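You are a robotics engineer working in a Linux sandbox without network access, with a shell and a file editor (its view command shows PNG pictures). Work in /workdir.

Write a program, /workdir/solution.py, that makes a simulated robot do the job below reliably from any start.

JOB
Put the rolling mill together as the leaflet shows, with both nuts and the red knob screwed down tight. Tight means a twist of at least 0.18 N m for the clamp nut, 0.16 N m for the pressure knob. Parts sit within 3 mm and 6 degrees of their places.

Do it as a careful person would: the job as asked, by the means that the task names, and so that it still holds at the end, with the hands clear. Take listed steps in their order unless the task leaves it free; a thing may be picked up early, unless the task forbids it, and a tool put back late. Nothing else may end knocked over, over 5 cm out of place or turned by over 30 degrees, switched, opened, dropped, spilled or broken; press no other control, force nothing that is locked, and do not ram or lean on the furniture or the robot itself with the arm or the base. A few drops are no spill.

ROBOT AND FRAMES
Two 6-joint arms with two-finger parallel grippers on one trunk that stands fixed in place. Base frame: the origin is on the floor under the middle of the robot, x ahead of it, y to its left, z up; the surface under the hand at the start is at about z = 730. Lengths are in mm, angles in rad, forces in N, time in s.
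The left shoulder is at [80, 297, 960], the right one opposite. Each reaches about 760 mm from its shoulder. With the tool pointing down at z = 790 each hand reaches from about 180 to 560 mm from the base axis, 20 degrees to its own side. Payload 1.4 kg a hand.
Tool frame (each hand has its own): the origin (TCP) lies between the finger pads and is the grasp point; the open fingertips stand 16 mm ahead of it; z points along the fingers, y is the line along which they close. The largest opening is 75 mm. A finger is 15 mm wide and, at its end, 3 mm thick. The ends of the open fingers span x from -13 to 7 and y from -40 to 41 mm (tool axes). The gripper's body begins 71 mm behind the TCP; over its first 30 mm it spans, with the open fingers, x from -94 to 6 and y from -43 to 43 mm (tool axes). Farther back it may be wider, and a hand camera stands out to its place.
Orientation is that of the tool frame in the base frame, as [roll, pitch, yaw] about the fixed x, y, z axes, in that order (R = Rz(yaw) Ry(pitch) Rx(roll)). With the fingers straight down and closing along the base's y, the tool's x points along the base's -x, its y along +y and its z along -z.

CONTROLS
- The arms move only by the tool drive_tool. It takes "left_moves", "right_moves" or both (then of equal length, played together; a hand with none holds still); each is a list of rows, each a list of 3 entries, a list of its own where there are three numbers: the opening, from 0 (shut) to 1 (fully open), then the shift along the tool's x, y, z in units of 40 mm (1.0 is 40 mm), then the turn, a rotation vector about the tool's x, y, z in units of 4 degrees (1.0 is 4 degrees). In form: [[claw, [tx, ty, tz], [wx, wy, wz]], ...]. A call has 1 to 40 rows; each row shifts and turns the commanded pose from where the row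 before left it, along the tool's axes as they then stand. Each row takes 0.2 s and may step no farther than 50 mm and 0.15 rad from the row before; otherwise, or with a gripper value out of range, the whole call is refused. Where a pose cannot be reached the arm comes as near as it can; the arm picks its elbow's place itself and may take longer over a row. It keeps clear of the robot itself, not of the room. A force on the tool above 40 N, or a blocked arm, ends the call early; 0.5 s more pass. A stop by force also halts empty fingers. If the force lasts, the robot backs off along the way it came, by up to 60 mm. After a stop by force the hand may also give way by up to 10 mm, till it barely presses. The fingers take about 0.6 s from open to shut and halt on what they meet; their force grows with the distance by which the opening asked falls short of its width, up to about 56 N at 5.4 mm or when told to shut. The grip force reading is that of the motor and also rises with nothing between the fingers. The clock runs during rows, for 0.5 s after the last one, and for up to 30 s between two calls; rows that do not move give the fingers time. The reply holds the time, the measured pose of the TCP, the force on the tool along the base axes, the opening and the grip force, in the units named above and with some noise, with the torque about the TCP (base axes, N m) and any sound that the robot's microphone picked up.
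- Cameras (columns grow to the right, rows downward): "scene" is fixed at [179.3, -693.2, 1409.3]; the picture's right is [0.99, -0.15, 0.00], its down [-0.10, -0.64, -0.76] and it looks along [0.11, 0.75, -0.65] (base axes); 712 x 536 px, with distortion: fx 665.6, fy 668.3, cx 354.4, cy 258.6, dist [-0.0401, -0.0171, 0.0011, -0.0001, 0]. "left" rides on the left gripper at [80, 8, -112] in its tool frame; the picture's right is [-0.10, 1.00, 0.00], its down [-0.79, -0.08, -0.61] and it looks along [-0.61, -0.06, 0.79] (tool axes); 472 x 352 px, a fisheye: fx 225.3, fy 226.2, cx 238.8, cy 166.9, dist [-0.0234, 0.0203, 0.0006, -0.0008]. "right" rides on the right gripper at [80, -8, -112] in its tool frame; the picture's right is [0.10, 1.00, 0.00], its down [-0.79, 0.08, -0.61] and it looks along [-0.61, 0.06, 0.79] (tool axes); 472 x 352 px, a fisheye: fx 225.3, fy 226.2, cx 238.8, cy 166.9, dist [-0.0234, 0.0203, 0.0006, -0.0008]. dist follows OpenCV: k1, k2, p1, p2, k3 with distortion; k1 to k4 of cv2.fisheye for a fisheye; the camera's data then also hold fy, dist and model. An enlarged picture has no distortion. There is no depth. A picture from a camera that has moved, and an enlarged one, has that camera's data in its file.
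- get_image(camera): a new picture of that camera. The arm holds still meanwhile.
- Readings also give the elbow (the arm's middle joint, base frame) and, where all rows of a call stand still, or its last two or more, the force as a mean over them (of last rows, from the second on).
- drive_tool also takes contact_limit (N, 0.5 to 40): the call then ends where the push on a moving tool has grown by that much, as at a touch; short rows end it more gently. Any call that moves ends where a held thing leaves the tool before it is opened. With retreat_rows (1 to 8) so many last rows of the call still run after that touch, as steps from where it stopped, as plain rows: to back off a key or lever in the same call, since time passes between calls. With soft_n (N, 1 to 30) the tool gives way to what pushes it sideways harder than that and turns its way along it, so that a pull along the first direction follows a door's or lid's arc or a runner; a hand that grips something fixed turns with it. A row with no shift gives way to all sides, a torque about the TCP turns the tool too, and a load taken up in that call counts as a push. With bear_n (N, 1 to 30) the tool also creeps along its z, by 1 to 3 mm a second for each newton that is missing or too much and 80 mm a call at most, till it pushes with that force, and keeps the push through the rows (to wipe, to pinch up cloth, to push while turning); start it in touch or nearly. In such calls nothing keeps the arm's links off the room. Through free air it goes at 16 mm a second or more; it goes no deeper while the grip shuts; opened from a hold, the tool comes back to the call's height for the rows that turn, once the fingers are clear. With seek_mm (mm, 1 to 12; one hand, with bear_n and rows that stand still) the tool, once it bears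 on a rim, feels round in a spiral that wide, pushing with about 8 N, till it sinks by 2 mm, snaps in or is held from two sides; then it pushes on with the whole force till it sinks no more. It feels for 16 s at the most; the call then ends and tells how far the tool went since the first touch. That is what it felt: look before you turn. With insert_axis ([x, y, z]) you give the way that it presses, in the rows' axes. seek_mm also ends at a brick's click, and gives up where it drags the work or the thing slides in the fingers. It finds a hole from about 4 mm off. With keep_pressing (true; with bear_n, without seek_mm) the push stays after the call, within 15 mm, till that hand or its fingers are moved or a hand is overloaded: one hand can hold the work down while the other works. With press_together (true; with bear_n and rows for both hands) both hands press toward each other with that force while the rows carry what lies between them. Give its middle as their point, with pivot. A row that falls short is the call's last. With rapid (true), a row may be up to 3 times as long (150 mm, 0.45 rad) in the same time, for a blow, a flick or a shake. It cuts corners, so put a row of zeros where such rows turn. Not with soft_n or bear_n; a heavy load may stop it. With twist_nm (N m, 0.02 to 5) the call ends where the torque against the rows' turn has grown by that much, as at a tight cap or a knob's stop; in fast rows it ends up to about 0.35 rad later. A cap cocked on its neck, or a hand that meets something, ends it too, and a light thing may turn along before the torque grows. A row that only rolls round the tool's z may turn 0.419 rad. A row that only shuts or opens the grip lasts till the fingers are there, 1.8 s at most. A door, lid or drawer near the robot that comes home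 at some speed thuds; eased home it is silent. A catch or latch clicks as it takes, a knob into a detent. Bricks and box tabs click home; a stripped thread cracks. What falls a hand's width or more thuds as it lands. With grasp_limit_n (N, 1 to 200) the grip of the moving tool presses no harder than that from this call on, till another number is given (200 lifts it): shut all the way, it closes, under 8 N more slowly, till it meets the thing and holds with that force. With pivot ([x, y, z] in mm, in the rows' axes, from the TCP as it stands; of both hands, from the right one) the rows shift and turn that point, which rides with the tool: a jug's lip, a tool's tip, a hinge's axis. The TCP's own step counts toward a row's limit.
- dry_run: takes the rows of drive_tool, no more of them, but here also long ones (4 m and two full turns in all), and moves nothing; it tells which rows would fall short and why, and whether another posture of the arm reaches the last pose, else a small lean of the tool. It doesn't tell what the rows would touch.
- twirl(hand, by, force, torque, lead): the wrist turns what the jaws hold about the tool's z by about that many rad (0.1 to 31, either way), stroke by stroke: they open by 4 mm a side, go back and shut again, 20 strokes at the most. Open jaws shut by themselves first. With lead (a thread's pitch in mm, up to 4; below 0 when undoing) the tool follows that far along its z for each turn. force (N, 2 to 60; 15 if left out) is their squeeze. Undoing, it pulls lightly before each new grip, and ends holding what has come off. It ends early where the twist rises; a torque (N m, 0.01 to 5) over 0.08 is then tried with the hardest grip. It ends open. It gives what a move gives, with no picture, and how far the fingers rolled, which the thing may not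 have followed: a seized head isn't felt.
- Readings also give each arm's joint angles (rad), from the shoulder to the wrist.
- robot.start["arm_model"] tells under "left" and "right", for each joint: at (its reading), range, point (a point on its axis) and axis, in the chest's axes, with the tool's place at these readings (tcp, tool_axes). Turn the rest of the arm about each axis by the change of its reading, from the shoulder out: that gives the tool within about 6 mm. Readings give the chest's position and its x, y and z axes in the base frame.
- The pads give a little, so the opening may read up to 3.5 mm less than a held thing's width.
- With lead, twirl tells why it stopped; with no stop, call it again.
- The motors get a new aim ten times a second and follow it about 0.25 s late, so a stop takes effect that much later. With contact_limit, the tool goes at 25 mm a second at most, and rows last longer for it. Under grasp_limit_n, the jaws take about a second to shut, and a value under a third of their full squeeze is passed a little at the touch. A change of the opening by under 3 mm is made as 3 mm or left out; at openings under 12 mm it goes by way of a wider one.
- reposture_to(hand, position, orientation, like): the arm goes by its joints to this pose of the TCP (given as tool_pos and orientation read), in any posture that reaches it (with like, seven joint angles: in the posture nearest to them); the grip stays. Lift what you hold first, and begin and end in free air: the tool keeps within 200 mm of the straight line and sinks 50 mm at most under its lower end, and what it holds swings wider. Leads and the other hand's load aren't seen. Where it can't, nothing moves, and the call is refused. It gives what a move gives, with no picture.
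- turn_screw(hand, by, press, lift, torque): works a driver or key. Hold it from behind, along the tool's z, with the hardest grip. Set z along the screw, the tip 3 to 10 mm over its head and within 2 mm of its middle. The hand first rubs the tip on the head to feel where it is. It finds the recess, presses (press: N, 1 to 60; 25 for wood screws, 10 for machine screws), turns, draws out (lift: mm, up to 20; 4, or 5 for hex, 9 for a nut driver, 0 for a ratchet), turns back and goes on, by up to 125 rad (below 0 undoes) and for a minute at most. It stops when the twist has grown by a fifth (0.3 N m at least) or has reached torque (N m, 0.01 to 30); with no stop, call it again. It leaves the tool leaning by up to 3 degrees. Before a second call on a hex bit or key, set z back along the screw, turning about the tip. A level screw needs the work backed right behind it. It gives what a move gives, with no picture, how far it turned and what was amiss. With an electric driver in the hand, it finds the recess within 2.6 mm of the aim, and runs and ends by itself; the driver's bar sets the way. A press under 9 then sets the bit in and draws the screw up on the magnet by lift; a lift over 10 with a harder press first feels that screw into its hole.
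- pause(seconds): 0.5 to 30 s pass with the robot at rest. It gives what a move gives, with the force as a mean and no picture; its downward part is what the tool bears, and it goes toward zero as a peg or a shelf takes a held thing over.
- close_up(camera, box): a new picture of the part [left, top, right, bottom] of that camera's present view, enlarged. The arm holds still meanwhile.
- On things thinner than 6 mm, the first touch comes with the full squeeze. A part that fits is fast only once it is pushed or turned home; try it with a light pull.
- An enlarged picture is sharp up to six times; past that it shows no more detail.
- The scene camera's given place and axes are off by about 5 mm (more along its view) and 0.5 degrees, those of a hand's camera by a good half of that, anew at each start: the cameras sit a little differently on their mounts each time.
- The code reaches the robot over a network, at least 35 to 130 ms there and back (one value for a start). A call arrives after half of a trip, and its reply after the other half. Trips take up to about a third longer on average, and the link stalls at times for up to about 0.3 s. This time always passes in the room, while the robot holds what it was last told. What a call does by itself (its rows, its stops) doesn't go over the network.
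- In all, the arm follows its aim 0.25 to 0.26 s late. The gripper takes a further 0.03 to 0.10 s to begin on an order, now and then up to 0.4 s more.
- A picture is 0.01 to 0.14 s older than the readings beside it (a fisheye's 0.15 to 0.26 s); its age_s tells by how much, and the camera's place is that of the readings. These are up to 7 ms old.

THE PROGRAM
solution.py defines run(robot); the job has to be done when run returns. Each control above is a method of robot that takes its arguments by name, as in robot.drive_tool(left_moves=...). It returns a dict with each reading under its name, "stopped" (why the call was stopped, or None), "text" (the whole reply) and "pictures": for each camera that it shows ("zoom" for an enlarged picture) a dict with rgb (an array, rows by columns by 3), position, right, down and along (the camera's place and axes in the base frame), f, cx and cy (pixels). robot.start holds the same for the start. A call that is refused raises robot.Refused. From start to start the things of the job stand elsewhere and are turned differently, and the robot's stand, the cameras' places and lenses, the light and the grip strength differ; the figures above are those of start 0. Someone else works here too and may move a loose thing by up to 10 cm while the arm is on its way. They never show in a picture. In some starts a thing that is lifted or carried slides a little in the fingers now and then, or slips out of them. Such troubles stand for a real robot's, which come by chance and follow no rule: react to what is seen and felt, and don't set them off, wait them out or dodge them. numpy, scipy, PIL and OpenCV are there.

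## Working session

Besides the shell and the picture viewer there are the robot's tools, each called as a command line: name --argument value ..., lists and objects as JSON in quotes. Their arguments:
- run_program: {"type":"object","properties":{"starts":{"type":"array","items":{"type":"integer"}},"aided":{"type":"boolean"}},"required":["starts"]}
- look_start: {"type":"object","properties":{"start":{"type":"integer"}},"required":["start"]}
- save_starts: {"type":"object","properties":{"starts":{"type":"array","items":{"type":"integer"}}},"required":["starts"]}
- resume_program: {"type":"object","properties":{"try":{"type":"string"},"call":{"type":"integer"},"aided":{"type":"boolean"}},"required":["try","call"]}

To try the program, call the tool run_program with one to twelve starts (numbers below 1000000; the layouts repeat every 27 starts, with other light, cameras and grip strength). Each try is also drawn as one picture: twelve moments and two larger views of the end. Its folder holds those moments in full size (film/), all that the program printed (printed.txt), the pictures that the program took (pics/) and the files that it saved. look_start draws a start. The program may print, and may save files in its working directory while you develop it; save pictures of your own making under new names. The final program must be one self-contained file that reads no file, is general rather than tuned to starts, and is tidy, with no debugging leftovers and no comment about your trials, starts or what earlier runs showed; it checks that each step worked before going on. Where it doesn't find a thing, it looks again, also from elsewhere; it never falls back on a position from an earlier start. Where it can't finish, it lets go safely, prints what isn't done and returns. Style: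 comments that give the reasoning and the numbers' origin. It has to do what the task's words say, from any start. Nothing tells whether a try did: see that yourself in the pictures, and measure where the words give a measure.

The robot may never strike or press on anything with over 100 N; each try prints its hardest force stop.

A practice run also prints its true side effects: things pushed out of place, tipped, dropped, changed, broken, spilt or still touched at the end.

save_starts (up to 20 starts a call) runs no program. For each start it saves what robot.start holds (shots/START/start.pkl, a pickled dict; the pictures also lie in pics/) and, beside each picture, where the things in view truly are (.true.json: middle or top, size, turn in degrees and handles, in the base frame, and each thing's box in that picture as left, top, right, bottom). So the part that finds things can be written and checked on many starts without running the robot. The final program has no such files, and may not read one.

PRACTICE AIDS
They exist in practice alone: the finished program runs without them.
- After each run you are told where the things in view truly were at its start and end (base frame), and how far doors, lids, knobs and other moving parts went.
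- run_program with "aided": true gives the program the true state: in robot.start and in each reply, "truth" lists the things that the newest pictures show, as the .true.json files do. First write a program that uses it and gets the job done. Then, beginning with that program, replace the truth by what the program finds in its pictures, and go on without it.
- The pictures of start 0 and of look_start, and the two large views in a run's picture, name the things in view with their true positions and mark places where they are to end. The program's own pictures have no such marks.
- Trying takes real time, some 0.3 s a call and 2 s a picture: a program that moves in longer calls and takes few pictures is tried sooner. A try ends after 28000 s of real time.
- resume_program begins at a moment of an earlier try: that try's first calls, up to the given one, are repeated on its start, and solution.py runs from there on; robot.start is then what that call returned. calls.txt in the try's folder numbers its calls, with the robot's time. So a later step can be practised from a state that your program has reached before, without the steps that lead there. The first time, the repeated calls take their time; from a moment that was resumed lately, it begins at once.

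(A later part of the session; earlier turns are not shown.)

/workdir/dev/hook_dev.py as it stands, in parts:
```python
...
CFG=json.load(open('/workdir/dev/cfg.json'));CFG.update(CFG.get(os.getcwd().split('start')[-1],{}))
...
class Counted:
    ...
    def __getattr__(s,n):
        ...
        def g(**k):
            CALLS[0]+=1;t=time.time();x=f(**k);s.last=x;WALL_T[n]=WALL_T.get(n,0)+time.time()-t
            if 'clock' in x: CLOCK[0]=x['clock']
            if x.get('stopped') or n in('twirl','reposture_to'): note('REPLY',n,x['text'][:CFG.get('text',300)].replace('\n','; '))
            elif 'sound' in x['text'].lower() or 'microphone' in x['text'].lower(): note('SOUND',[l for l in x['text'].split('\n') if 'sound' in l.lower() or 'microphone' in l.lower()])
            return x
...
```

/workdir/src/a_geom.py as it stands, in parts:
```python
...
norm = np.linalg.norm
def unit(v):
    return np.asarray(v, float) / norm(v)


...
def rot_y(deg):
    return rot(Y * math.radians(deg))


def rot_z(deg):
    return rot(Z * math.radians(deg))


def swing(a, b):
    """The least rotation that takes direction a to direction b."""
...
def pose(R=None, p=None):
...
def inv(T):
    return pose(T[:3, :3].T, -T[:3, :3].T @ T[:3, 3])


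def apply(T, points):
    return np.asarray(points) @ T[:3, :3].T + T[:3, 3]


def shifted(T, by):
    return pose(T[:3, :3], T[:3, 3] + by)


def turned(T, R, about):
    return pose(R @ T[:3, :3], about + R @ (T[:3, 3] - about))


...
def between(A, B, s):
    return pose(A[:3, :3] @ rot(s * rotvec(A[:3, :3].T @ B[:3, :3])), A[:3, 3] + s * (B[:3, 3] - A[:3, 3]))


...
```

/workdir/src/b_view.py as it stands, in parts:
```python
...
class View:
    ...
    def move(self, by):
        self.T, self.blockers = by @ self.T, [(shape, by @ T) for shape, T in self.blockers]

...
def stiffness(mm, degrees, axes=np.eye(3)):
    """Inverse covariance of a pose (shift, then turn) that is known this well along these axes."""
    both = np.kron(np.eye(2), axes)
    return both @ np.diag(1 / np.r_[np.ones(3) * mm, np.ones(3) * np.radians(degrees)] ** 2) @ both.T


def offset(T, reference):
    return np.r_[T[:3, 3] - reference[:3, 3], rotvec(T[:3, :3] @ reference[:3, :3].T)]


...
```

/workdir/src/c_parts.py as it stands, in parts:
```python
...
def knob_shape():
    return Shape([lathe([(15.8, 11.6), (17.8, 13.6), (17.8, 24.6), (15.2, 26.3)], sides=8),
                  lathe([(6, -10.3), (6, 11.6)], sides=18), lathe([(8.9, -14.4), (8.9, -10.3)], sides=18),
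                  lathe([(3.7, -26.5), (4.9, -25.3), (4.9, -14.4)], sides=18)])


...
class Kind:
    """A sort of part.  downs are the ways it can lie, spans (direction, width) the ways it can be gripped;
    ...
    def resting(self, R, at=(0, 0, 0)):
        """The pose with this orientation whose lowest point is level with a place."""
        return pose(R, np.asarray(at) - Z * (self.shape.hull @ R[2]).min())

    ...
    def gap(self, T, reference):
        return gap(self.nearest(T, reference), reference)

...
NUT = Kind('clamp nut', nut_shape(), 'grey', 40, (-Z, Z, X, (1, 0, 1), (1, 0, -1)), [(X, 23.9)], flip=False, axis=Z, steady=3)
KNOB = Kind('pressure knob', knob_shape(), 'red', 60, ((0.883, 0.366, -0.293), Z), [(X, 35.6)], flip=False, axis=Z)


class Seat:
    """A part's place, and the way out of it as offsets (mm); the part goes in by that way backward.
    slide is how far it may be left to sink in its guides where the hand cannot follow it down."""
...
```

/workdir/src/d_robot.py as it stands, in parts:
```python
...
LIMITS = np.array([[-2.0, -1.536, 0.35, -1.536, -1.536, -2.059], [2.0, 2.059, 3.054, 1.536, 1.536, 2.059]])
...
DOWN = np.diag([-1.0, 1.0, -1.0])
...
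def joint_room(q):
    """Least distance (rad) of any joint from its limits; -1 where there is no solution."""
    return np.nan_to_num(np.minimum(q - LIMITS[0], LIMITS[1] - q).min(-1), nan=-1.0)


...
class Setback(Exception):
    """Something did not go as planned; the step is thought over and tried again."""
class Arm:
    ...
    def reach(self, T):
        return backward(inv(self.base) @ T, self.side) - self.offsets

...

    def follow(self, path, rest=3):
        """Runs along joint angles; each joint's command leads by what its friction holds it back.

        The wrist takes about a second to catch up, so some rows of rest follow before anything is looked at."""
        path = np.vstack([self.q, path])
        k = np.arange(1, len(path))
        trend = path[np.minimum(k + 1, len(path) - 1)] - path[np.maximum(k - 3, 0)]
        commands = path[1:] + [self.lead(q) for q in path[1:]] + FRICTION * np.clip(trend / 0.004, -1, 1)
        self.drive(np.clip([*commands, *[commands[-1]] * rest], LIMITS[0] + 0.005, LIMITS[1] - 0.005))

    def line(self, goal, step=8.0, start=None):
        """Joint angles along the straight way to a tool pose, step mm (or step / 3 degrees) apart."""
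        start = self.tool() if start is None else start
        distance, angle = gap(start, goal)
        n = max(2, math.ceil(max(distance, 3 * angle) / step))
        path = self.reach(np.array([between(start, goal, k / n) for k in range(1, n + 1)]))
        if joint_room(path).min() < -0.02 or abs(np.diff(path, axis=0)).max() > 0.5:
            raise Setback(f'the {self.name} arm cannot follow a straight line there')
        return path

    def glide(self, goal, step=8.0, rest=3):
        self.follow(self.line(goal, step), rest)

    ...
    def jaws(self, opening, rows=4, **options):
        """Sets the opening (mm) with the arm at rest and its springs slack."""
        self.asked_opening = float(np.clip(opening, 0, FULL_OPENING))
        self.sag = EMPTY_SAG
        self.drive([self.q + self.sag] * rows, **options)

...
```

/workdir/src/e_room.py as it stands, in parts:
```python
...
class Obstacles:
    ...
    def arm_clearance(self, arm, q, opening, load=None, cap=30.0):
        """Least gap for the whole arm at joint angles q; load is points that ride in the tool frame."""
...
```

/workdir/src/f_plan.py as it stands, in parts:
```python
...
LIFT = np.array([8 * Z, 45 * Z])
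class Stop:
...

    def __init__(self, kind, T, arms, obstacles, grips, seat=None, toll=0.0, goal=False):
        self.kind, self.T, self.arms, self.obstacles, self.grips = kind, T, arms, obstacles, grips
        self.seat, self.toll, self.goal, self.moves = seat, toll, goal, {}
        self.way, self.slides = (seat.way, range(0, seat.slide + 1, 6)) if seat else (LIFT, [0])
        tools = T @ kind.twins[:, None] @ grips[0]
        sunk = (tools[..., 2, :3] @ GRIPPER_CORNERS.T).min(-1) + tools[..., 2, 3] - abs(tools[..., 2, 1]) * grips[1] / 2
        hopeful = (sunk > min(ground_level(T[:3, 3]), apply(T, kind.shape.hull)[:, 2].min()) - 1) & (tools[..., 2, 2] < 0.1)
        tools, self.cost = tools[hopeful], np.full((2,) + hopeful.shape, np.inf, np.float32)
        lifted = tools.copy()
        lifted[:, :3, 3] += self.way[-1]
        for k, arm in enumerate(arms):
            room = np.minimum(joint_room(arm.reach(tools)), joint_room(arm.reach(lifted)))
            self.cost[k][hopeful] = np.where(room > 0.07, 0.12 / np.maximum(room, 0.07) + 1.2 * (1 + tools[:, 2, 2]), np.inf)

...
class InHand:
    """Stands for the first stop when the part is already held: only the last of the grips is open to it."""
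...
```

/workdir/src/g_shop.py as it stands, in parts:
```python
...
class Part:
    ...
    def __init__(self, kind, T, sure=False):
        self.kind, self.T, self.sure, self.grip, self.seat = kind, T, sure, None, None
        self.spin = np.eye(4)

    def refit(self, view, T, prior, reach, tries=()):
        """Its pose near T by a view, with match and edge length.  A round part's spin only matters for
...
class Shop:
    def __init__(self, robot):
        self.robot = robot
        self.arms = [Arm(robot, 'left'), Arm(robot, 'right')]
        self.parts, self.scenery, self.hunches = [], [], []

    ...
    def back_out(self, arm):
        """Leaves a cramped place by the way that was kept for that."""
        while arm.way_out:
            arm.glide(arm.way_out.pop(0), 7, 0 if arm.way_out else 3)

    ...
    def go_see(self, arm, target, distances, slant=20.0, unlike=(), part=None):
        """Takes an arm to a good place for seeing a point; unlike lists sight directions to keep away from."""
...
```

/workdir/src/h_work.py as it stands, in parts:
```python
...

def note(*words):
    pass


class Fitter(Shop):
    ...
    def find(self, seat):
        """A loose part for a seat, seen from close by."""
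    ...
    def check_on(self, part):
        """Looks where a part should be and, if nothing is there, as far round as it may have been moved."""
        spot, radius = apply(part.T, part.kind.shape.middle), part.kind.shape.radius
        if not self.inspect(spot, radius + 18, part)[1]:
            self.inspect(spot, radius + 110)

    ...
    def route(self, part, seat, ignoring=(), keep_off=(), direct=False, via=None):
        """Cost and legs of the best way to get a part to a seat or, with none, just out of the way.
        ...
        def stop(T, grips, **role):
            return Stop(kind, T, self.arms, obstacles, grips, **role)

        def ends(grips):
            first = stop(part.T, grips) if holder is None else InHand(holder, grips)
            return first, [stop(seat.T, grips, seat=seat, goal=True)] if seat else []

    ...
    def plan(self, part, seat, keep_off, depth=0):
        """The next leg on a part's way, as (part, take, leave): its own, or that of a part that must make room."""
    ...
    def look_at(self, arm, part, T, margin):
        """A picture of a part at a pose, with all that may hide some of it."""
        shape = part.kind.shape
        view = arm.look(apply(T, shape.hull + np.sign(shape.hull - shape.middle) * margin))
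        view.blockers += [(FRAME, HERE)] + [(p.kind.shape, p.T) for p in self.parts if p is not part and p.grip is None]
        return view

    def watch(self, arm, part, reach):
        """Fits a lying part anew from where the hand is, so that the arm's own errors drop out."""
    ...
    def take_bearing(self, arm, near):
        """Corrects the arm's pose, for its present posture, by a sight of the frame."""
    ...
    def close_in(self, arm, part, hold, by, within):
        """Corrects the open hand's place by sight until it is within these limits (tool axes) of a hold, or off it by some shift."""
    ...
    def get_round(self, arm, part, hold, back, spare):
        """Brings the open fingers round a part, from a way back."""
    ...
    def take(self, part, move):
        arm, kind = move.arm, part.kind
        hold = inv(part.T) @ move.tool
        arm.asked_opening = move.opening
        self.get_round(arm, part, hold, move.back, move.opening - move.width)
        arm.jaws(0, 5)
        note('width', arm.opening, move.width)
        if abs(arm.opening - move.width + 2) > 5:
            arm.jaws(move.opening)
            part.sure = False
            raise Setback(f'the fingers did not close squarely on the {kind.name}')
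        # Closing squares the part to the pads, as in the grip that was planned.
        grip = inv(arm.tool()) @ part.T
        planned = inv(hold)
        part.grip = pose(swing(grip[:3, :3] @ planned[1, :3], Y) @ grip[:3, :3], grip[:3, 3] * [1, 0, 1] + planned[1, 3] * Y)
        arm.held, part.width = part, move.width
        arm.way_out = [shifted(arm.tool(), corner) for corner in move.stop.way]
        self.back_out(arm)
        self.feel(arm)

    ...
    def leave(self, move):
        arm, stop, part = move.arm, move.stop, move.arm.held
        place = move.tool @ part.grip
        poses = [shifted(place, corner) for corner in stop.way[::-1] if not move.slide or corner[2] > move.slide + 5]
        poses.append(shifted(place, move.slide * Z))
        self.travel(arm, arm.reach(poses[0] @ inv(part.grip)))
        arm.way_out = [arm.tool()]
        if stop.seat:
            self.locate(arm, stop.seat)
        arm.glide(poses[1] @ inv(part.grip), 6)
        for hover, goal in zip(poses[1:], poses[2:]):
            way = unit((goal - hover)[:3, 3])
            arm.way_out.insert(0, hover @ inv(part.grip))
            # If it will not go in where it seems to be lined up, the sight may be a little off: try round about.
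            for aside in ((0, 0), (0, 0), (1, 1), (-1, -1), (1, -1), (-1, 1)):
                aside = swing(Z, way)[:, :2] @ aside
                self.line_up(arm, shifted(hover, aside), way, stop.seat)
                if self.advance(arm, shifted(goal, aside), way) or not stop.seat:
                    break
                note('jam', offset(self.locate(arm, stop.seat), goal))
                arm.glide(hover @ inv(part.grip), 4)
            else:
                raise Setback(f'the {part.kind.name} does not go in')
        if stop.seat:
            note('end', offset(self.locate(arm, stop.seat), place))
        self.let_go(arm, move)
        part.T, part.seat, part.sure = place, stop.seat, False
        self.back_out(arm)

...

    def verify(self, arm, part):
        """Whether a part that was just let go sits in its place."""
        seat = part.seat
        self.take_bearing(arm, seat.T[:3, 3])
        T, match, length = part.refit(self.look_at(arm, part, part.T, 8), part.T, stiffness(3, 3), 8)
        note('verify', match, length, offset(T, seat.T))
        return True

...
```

```bash
cd /workdir; python - <<'E'
s=open('src/h_work.py').read()
a=s.index("    def verify(self, arm, part):")
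s=s[:a]+'''    # -- screwing

    def best_arc(self, part, opening):
        """The arm, and its holds in clockwise order, for a long stroke on a nut or the knob with the hand little tilted."""
        spins, best = np.array([pose(rot_z(-angle)) for angle in range(0, 720, STROKE_STEP)]), (0, None, None)
        for arm, tilt in itertools.product(self.arms, range(-45, 46, 15)):
            obstacles = self.obstacles(arm, [part], alone=True)
            # The middle of the part's head lies 7 mm inside the fingertips.
            holds = spins @ pose(rot_y(tilt), part.kind.head * Z) @ pose(DOWN, 9 * Z)
            low, high = (arm.reach(shifted(part.seat.T, height * Z) @ holds) for height in (-THREAD, 20))
            free = [min(joint_room(a), joint_room(b)) > 0.12 and obstacles.arm_clearance(arm, a, opening, cap=3) > 1.5
                    for a, b in zip(low[:len(spins) // 2], high)] * 2
            first = 0
            for k in range(len(free)):
                first = first if free[k] else k + 1
                if (merit := (k - first) * (1 - abs(tilt) / 90)) > best[0]:
                    best = (merit, arm, holds[first:k + 1])
        if best[0] < 2:
            raise Setback(f'no arm can turn the {part.kind.name}')
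        note('arc', best[1].name, len(best[2]) * STROKE_STEP, math.degrees(math.acos(-best[2][0][2, 2])))
        return best[1:]

    def screw(self, part):
        """Turns a nut or the knob down, stroke by stroke, until it holds out against the twist asked for."""
        opening = part.kind.spans[0][1] + 14
        arm, arc = self.best_arc(part, opening)
        self.busy, arm.asked_opening, at, strokes = arm, opening, len(arc) // 2, 0
        part.T = pose(p=part.T[:3, 3])
        self.get_round(arm, part, arc[at], 30 * unit(Z - arc[at][:3, 2]), 14)
        arm.way_out = []
        try:
            # Half as many turns again as the thread has are enough.
            while strokes * (len(arc) - 1) * STROKE_STEP < 1.5 * 360 * THREAD / PITCH:
                part.T = pose(p=part.T[:3, 3])
                arm.follow(arm.reach(part.T @ arc[at::-1]), 2)
                self.close_in(arm, part, arc[0], np.zeros(3), (3, 4, 2.5))
                arm.jaws(0, 2, grasp_limit_n=part.kind.squeeze)
                # Closing has centred the hand on the part along the fingers' line.
                tool = arm.tool()
                axis = apply(tool, apply(inv(tool), part.T[:3, 3]) * [1, 0, 1])
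                stroke = arm.reach(np.array([turned(tool, rot_z(-k * STROKE_STEP), axis) for k in range(1, len(arc))]))
                tight = arm.twist(stroke, part.seat.twist + TWIST_MARGIN)
                note('STROKE', strokes, part.T[:3, 3], tight, arm.opening, arm.reply[arm.name + '_ft_torque'], gap(tool, arm.tool())[1])
                arm.jaws(opening, 1)
                if tight:
                    return
                strokes, at = strokes + 1, len(arc) - 1
            raise Setback(f'the {part.kind.name} turns without getting tight')
        finally:
            arm.jaws(opening, 2, grasp_limit_n=200)
            arm.way_out = [shifted(arm.tool(), 35 * unit(Z - arm.tool()[:3, 2]))]
            self.back_out(arm)

    # -- checking

    def measure(self, arm, part):
        """A part's pose in its seat, by sight of it and of the frame; None where it cannot be made out.

        One picture tells little about depth, but the guides leave the part free along its way in only."""
        self.take_bearing(arm, part.seat.T[:3, 3])
        prior = stiffness([0.8, 0.8, 6], 2.5, swing(Z, part.seat.way[0]))
        T, match, length = part.refit(self.look_at(arm, part, part.T, 12), part.T, prior, 12)
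        note('measure', match, length, offset(T, part.seat.T))
        return T if match > 0.55 and length > 40 else None

    def verify(self, part, depth=0.0):
        """Sees that a part is in its seat, at least as deep as given; if need be from other sides as well."""
        seat, arm, sights, seen = part.seat, self.busy, [], None
        for attempt in range(4):
            if attempt or norm(arm.tool()[:3, 3] - seat.T[:3, 3]) > 150:
                sights.append(self.go_see(arm, seat.T[:3, 3], (210, 260, 320), 45, sights, part))
            T = self.measure(arm, part)
            if T is not None:
                miss, seen = offset(T, seat.T), T
                if miss[:3] @ unit(seat.way[0]) < 2.2 - depth and norm(miss[3:]) < math.radians(4.5):
                    part.T = shifted(seat.T, min(0, miss[2]) * Z) if seat.twist else seat.T
                    return
        if not depth:
            seat.part, part.seat = None, None
            if seen is not None:
                part.T, part.sure, part.lodged = seen, True, seat
        raise Setback(f'the {part.kind.name} does not sit in its place')

    # -- one step of the leaflet

    def carry(self, seat):
        """Makes the next move toward filling a seat: a part is taken there, to a layover or out of the way."""
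        part = next((arm.held for arm in self.arms if arm.held), None) or self.find(seat)
        part, take, leave = self.plan(part, seat if part.kind is seat.kind else None, [])
        note('route', part.kind.name, [(take, leave)])
        if take and not part.sure:
            self.check_on(part)
            return
        if take:
            self.take(part, take)
            legs = self.route(part, None, via=leave.stop)[1]
            if not legs:
                return
            leave = legs[0][1]
        self.leave(leave)
        if not part.seat:
            self.watch(leave.arm, part, 8)
            part.sure = True

    def install(self, seat):
        setbacks = 0
        for _ in range(30):
            try:
                if seat.part is None:
                    self.carry(seat)
                    continue
                self.verify(seat.part)
                if seat.twist:
                    self.screw(seat.part)
                    self.verify(seat.part, THREAD)
                return True
            except Setback as setback:
                print(setback)
                note('SETBACK', setback)
                self.recover()
                setbacks += 1
                if setbacks == 8:
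                    break
        return False

    def recover(self):
        for arm in self.arms:
            part = arm.held
            if part and arm.opening < part.width - 7:
                part.T, part.grip, part.sure, arm.held = part.kind.resting(np.eye(3), arm.tool()[:3, 3] * [1, 1, 0]), None, False, None
            with contextlib.suppress(Setback):
                self.back_out(arm)
'''
s=s.replace('''def note(*words):
    pass

''','''STROKE_STEP = 8                                   # degrees a row: just under the 0.15 rad that a row may turn
TWIST_MARGIN = 0.12                               # N m beyond the job's figure, for what the arm's friction hides


def note(*words):
    pass

''')
s=s.replace('''        part.T, part.seat, part.sure = place, stop.seat, False
''','''        part.T, part.seat, part.sure, self.busy = place, stop.seat, False, arm
        if stop.seat:
            stop.seat.part = part
''')
s=s.replace('''            first = stop(part.T, grips) if holder is None else InHand(holder, grips)
''','''            first = stop(part.T, grips, way=part.way_out()) if holder is None else InHand(holder, grips)
''')
s=s.replace("arm.held, part.width = part, move.width","arm.held, part.width, part.lodged = part, move.width, None")
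open('src/h_work.py','w').write(s)

s=open('src/f_plan.py').read()
s=s.replace("seat=None, toll=0.0, goal=False):","way=LIFT, seat=None, toll=0.0, goal=False):").replace("if seat else (LIFT, [0])","if seat else (way, [0])")
open('src/f_plan.py','w').write(s)

s=open('src/g_shop.py').read()
s=s.replace('''        self.spin = np.eye(4)

''','''        self.spin, self.lodged = np.eye(4), None

    def way_out(self):
        """Straight up, unless it got stuck on its way into a seat: then the rest of that way."""
        if self.lodged is None:
            return LIFT
        way = self.lodged.way + self.lodged.T[:3, 3] - self.T[:3, 3]
        return way[way @ unit(self.lodged.way[0]) > 3] if way[0] @ unit(self.lodged.way[0]) > 3 else LIFT

''')
s=s.replace("self.parts, self.scenery, self.hunches = [], [], []","self.parts, self.scenery, self.hunches, self.busy = [], [], [], self.arms[0]")
s=s.replace("arm.glide(arm.way_out.pop(0), 7, 0 if arm.way_out else 3)","arm.follow(arm.line(arm.way_out.pop(0), 7, partly=True), 0 if arm.way_out else 3)")
open('src/g_shop.py','w').write(s)

s=open('src/d_robot.py').read()
a=s.index("    def line(self, goal");b=s.index("    def glide(")
s=s[:a]+'''    def twist(self, path, torque):
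        """Runs along joint angles with a turning thing in the hand; True if that stopped it with this torque."""
        try:
            self.follow(path, 0, twist_nm=torque)
        except Setback:
            if 'N m' not in self.reply['stopped']:
                raise
        return bool(self.reply['stopped'])

    def line(self, goal, step=8.0, partly=False):
        """Joint angles along the straight way to a tool pose, step mm (or step / 3 degrees) apart."""
        start = self.tool()
        distance, angle = gap(start, goal)
        n = max(2, math.ceil(max(distance, 3 * angle) / step))
        path = np.vstack([self.q, self.reach(np.array([between(start, goal, k / n) for k in range(1, n + 1)]))])
        possible = np.cumprod((joint_room(path[1:]) > -0.02) & (abs(np.diff(path, axis=0)).max(1) < 0.5)).sum()
        if possible < n and not partly:
            raise Setback(f'the {self.name} arm cannot follow a straight line there')
        return path[1:possible + 1] if possible else path[:1]

'''+s[b:]
s=s.replace("def follow(self, path, rest=3):","def follow(self, path, rest=3, **options):").replace("LIMITS[0] + 0.005, LIMITS[1] - 0.005))","LIMITS[0] + 0.005, LIMITS[1] - 0.005), **options)")
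open('src/d_robot.py','w').write(s)

s=open('src/c_parts.py').read()
s=s.replace('''KNOB = Kind('pressure knob', knob_shape(), 'red', 60, ((0.883, 0.366, -0.293), Z), [(X, 35.6)], flip=False, axis=Z)
''','''KNOB = Kind('pressure knob', knob_shape(), 'red', 60, ((0.883, 0.366, -0.293), Z), [(X, 35.6)], flip=False, axis=Z)
# The middle of the head that is turned, and the squeeze (N) under which the pads slip on it at about 0.5 N m.
NUT.head, NUT.squeeze, KNOB.head, KNOB.squeeze = 3.0, 200, 19.5, 200
THREAD, PITCH = 6.3, 1.0                          # mm from where a thread catches to where it is tight, and a turn's share
''')
open('src/c_parts.py','w').write(s)

s=open('dev/hook_dev.py').read()
s=s.replace('''            if x.get('stopped') or n in''','''            if n=='close_up' and CFG.get('truth') and 'truth' in x:
                tr=[(t['name'][-4:],t['centre'],t['yaw'],t['tilt']) for t in x['truth'] if t['centre'][2]>870 and t['name'][-3:] in('nut','nob')]
                if tr: note('TRUTH',tr)
            if x.get('stopped') or n in''')
s=s.replace("x['text'][:CFG.get('text',300)].replace('\\n','; ')","x.get('stopped'),[l for l in x['text'].split('\\n') if 'sound' in l.lower() or 'heard' in l.lower()]")
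open('dev/hook_dev.py','w').write(s)
E
echo '{"last":15,"skip":[0,1,2,3,4,5,6,7,8,10],"truth":1}' > dev/cfg.json; python dev/build.py hook_dev; grep -n "REPLY" dev/hook_dev.py
```

```text
34:            if x.get('stopped') or n in('twirl','reposture_to'): note('REPLY',n,x.get('stopped'),[l for l in x['text'].split('\n') if 'sound' in l.lower() or 'heard' in l.lower()])
```

resume_program --try "020_start1" --call 215 --aided true

```text
start 1: the program ran to its end; ended at 1897 s after 647 calls; force stops 0; side effects: none; picture: runs/023_start1/film.png
truly, at the start (base frame, mm): short bearing block middle [382.0, 393.0, 748.0], turned -81.0 degrees; short bearing block middle [433.0, -41.0, 748.0], turned 95.0 degrees; tall bearing block middle [227.0, 33.0, 756.0], turned 89.0 degrees; tall bearing block middle [444.0, 196.0, 756.0], turned 58.0 degrees; plain roller middle [201.0, 277.0, 756.0], turned 73.0 degrees; dimpled roller middle [311.0, 296.0, 756.0], turned -90.0 degrees; pressure yoke middle [532.0, -322.0, 743.0], turned 31.0 degrees; bridge plate middle [316.0, -163.0, 752.0], turned -90.0 degrees; steel gear middle [590.0, -138.0, 747.0], turned -64.0 degrees; steel gear middle [297.0, -53.0, 756.0], turned 52.0 degrees; gear guard middle [401.0, -218.0, 789.0], turned -90.0 degrees; hand wheel middle [518.0, -6.0, 745.0], turned -180.0 degrees; feed rest middle [232.0, 113.0, 770.0], turned 65.0 degrees; clamp nut middle [434.0, 138.0, 746.0], turned 42.0 degrees; clamp nut middle [530.0, 241.0, 737.0], turned 178.0 degrees; pressure knob middle [432.0, -103.0, 752.0], turned 75.0 degrees
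truly, at the end (base frame, mm): short bearing block middle [382.0, 393.0, 748.0], turned -81.0 degrees; short bearing block middle [433.0, -41.0, 748.0], turned 95.0 degrees; tall bearing block middle [227.0, 33.0, 756.0], turned 89.0 degrees; tall bearing block middle [444.0, 196.0, 756.0], turned 58.0 degrees; plain roller middle [201.0, 277.0, 756.0], turned 73.0 degrees; dimpled roller middle [311.0, 296.0, 756.0], turned -90.0 degrees; pressure yoke middle [532.0, -322.0, 743.0], turned 31.0 degrees; bridge plate middle [351.0, 84.0, 866.0], turned -90.0 degrees; steel gear middle [590.0, -138.0, 747.0], turned -64.0 degrees; steel gear middle [297.0, -53.0, 756.0], turned 52.0 degrees; gear guard middle [351.0, 13.0, 801.0], turned -90.0 degrees; hand wheel middle [519.0, -6.0, 745.0], turned -180.0 degrees; feed rest middle [302.0, 84.0, 782.0], turned 91.0 degrees; clamp nut middle [330.0, 128.0, 884.0], turned 174.0 degrees; clamp nut middle [530.0, 241.0, 737.0], turned 178.0 degrees; pressure knob middle [432.0, -103.0, 752.0], turned 75.0 degrees
the clamp nut does not sit in its place
the clamp nut does not sit in its place
the clamp nut does not sit in its place
the clamp nut does not sit in its place
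the clamp nut does not sit in its place
the clamp nut does not sit in its place
the clamp nut does not sit in its place
the clamp nut does not sit in its place
FAILED 13
the clamp nut does not sit in its place
the clamp nut does not sit in its place
the clamp nut does not sit in its place
the clamp nut does not sit in its place
the clamp nut does not sit in its place
the clamp nut does not sit in its place
the clamp nut does not sit in its place
the clamp nut does not sit in its place
FAILED 14
```

```bash
cd /workdir; d=$(ls -d runs/* | tail -1); echo $d; cat $d/printed.txt | tail; grep -v "fit #\|bearing\|SAG\|near" $d/log.txt | cut -c1-200 | tail -105
```

```text
runs/023_start1
FAILED 13
the clamp nut does not sit in its place
the clamp nut does not sit in its place
the clamp nut does not sit in its place
the clamp nut does not sit in its place
the clamp nut does not sit in its place
the clamp nut does not sit in its place
the clamp nut does not sit in its place
the clamp nut does not sit in its place
FAILED 14
c533 TRUTH [(' nut', [330.0, 128.0, 884.0], 40.0, 0)]
c533 measure 0.97 174.30 [ -1.9   2.7   5.9  -0.5  -0.3 -15. ]
c535 TRUTH [(' nut', [330.0, 128.0, 884.0], 40.0, 0)]
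c536 TRUTH [(' nut', [330.0, 128.0, 884.0], 40.0, 0)]
c536 measure 0.93 194.78 [ -0.3   2.3   0.2  -0.5  -0.  -15. ]
c538 TRUTH [(' nut', [330.0, 128.0, 884.0], 40.0, 0)]
c539 TRUTH [(' nut', [330.0, 128.0, 884.0], 40.0, 0)]
c539 measure 0.92 194.44 [ -2.2  -0.4   1.1   0.2  -0.5 -15. ]
c541 TRUTH [(' nut', [330.0, 128.0, 884.0], 40.0, 0)]
c542 TRUTH [(' nut', [330.0, 128.0, 884.0], 40.0, 0)]
c542 measure 0.92 194.75 [ -1.6   1.2   1.1  -0.3  -0.3 -15. ]
c542 SETBACK the clamp nut does not sit in its place
c542 route clamp nut l tilt30 x[-0.2 -0.8  0.5] w24+22 s0 @[-23.  45. 158.] > l tilt30 x[-0.2 -0.8  0.5] w24+16 s0 @[-21.  43. 157.]
c544 TRUTH [(' nut', [330.0, 128.0, 884.0], 40.0, 0)]
c546 TRUTH [(' nut', [330.0, 128.0, 884.0], 40.0, 0)]
c548 TRUTH [(' nut', [330.0, 128.0, 884.0], 40.0, 0)]
c549 width 22.60 23.90
c552 TRUTH [(' nut', [331.0, 127.0, 927.0], 40.0, 1)]
c554 TRUTH [(' nut', [331.0, 129.0, 925.0], 40.0, 0)]
c555 TRUTH [(' nut', [331.0, 129.0, 925.0], 40.0, 0)]
c558 TRUTH [(' nut', [329.0, 129.0, 901.0], 40.0, 1)]
c559 TRUTH [(' nut', [329.0, 129.0, 901.0], 40.0, 1)]
c559 lined up [-1.4  1.2  2.6 -0.  -0.4 -0.2] [ 1.4 -2.1  3.2 -8.9 -5.8  2.4]
c561 TRUTH [(' nut', [330.0, 127.0, 900.0], 40.0, 0)]
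c562 TRUTH [(' nut', [330.0, 127.0, 900.0], 40.0, 0)]
c562 lined up [ 1.5 -2.  -1.9  0.4  0.6  0.1] [ 2.  -1.5  3.8 -9.1 -5.7  1. ]
c564 TRUTH [(' nut', [329.0, 129.0, 901.0], 40.0, 1)]
c565 TRUTH [(' nut', [329.0, 129.0, 901.0], 40.0, 1)]
c565 lined up [-1.3  0.3  1.9  0.  -0.4 -0. ] [  2.1  -1.9   4.6 -10.8  -6.3   1. ]
c566 advance 17.90 [ 0.1  0.1  0.7 -0.  -0.1 -0. ]
c567 TRUTH [(' nut', [330.0, 128.0, 884.0], 40.0, 0)]
c568 TRUTH [(' nut', [330.0, 128.0, 884.0], 40.0, 0)]
c568 end [-0.4  0.3  1.5 -0.2  0.1  0. ]
c572 TRUTH [(' nut', [330.0, 128.0, 884.0], 40.0, 0)]
c573 TRUTH [(' nut', [330.0, 128.0, 884.0], 40.0, 0)]
c573 measure 0.97 174.40 [ -0.4  -0.    2.2   0.7   0.5 -15. ]
c575 TRUTH [(' nut', [330.0, 128.0, 884.0], 40.0, 0)]
c576 TRUTH [(' nut', [330.0, 128.0, 884.0], 40.0, 0)]
c576 measure 0.92 194.39 [ -0.5   2.3  -0.   -0.6  -0.2 -15. ]
c578 TRUTH [(' nut', [330.0, 128.0, 884.0], 40.0, 0)]
c579 TRUTH [(' nut', [330.0, 128.0, 884.0], 40.0, 0)]
c579 measure 0.89 195.07 [ -2.3  -0.5   2.8   0.2  -0.4 -15. ]
c581 TRUTH [(' nut', [330.0, 128.0, 884.0], 40.0, 0)]
c582 TRUTH [(' nut', [330.0, 128.0, 884.0], 40.0, 0)]
c582 measure 0.92 189.65 [ -1.7   1.4   1.7  -0.2  -0.4 -15. ]
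c582 SETBACK the clamp nut does not sit in its place
c582 route clamp nut l tilt30 x[-0.2 -0.8  0.5] w24+22 s0 @[-23.  45. 159.] > l tilt30 x[-0.2 -0.8  0.5] w24+16 s0 @[-21.  43. 157.]
c584 TRUTH [(' nut', [330.0, 128.0, 884.0], 40.0, 0)]
c586 TRUTH [(' nut', [330.0, 128.0, 884.0], 40.0, 0)]
c588 TRUTH [(' nut', [330.0, 128.0, 884.0], 40.0, 0)]
c589 width 22.40 23.90
c592 TRUTH [(' nut', [332.0, 127.0, 925.0], 40.0, 1)]
c595 TRUTH [(' nut', [328.0, 130.0, 922.0], 175.0, 1)]
c596 TRUTH [(' nut', [328.0, 130.0, 922.0], 175.0, 1)]
c599 TRUTH [(' nut', [330.0, 125.0, 895.0], 175.0, 1)]
c600 TRUTH [(' nut', [330.0, 125.0, 895.0], 175.0, 1)]
c600 lined up [ 0.5 -1.9  0.5  0.1  0.6 -0.2] [-1.2 -2.9  2.8 -8.2  1.5 -0.6]
c602 TRUTH [(' nut', [330.0, 127.0, 895.0], 175.0, 1)]
c603 TRUTH [(' nut', [330.0, 127.0, 895.0], 175.0, 1)]
c603 lined up [-0.3  0.2 -1.9  0.4  0.4  0.1] [-0.5 -2.6  3.3 -9.2  2.5  0.3]
c604 advance 14.14 [-0.1  2.   3.6  1.  -0.3  0.1]
c605 advance 14.14 [-0.   2.1  3.8  1.  -0.5 -0.5]
c606 advance 14.14 [ 0.1  2.1  3.6  1.2 -1.  -0.5]
c607 TRUTH [(' nut', [330.0, 128.0, 884.0], 175.0, 0)]
c608 TRUTH [(' nut', [330.0, 128.0, 884.0], 175.0, 0)]
c608 jam [-0.2  0.4  1.8  0.2  0.2 -0.3]
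c611 TRUTH [(' nut', [330.0, 128.0, 898.0], 175.0, 0)]
c612 TRUTH [(' nut', [330.0, 128.0, 898.0], 175.0, 0)]
c612 lined up [-0.1  1.3  1.  -0.  -0.2  0.1] [ -0.3  -2.2   3.8 -10.3   2.7   0.3]
c614 TRUTH [(' nut', [331.0, 127.0, 898.0], 175.0, 0)]
c615 TRUTH [(' nut', [331.0, 127.0, 898.0], 175.0, 0)]
c615 lined up [ 1.8 -2.  -2.   0.6  0.4 -0.1] [-0.1 -1.8  3.7 -9.5  2.1  0.8]
c617 TRUTH [(' nut', [329.0, 130.0, 900.0], 175.0, 1)]
c618 TRUTH [(' nut', [329.0, 130.0, 900.0], 175.0, 1)]
c618 lined up [-0.6  1.5  1.5 -0.2 -0.2  0.2] [ -0.3  -2.2   4.8 -11.3   2.2  -0. ]
c620 TRUTH [(' nut', [330.0, 128.0, 898.0], 175.0, 0)]
c621 TRUTH [(' nut', [330.0, 128.0, 898.0], 175.0, 0)]
c621 lined up [-0.1  1.3  0.9  0.1 -0.2  0. ] [ -0.3  -2.5   4.7 -11.2   2.3   0.4]
c622 advance 16.86 [-0.8  1.   2.5  0.1 -0.  -0.1]
c623 advance 16.86 [-0.7  1.   2.8  0.3 -0.4 -0. ]
c624 advance 16.86 [-0.4  1.3  2.6  0.6 -0.8 -0.2]
c625 TRUTH [(' nut', [330.0, 128.0, 884.0], 175.0, 0)]
c626 TRUTH [(' nut', [330.0, 128.0, 884.0], 175.0, 0)]
c626 jam [ 0.1 -0.9  0.2  0.5  0.5 -0.1]
c629 TRUTH [(' nut', [329.0, 129.0, 899.0], 175.0, 0)]
c630 TRUTH [(' nut', [329.0, 129.0, 899.0], 175.0, 0)]
c630 lined up [ 0.1  0.9 -1.7 -0.1  0.3 -0. ] [  0.6  -2.4   4.1 -10.7   3.2   1.3]
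c631 advance 14.30 [ 0.3  0.1 -0.2 -0.1 -0.4 -0.2]
c632 TRUTH [(' nut', [330.0, 128.0, 884.0], 175.0, 0)]
c633 TRUTH [(' nut', [330.0, 128.0, 884.0], 175.0, 0)]
c633 end [ 0.2 -0.9  0.1 -0.3  0.2 -0.1]
c637 TRUTH [(' nut', [330.0, 128.0, 884.0], 174.0, 0)]
c638 TRUTH [(' nut', [330.0, 128.0, 884.0], 174.0, 0)]
c638 measure 0.95 192.79 [-0.2  0.1  3.3  0.   0.   2.1]
c640 TRUTH [(' nut', [330.0, 128.0, 884.0], 174.0, 0)]
c641 TRUTH [(' nut', [330.0, 128.0, 884.0], 174.0, 0)]
c641 measure 0.92 189.66 [-1.7  1.5  0.7 -0.   0.   2.1]
c643 TRUTH [(' nut', [330.0, 128.0, 884.0], 174.0, 0)]
c644 TRUTH [(' nut', [330.0, 128.0, 884.0], 174.0, 0)]
c644 measure 0.92 190.99 [0.5 1.  0.6 0.  0.  2.1]
c646 TRUTH [(' nut', [330.0, 128.0, 884.0], 174.0, 0)]
c647 TRUTH [(' nut', [330.0, 128.0, 884.0], 174.0, 0)]
c647 measure 0.92 190.96 [-2.2 -0.3  1.2 -0.  -0.   2.1]
c647 SETBACK the clamp nut does not sit in its place
c647 STEP 15 pressure knob real 1623 cpu 386 sim 1897 {'drive_tool': 1019, 'close_up': 182}
```

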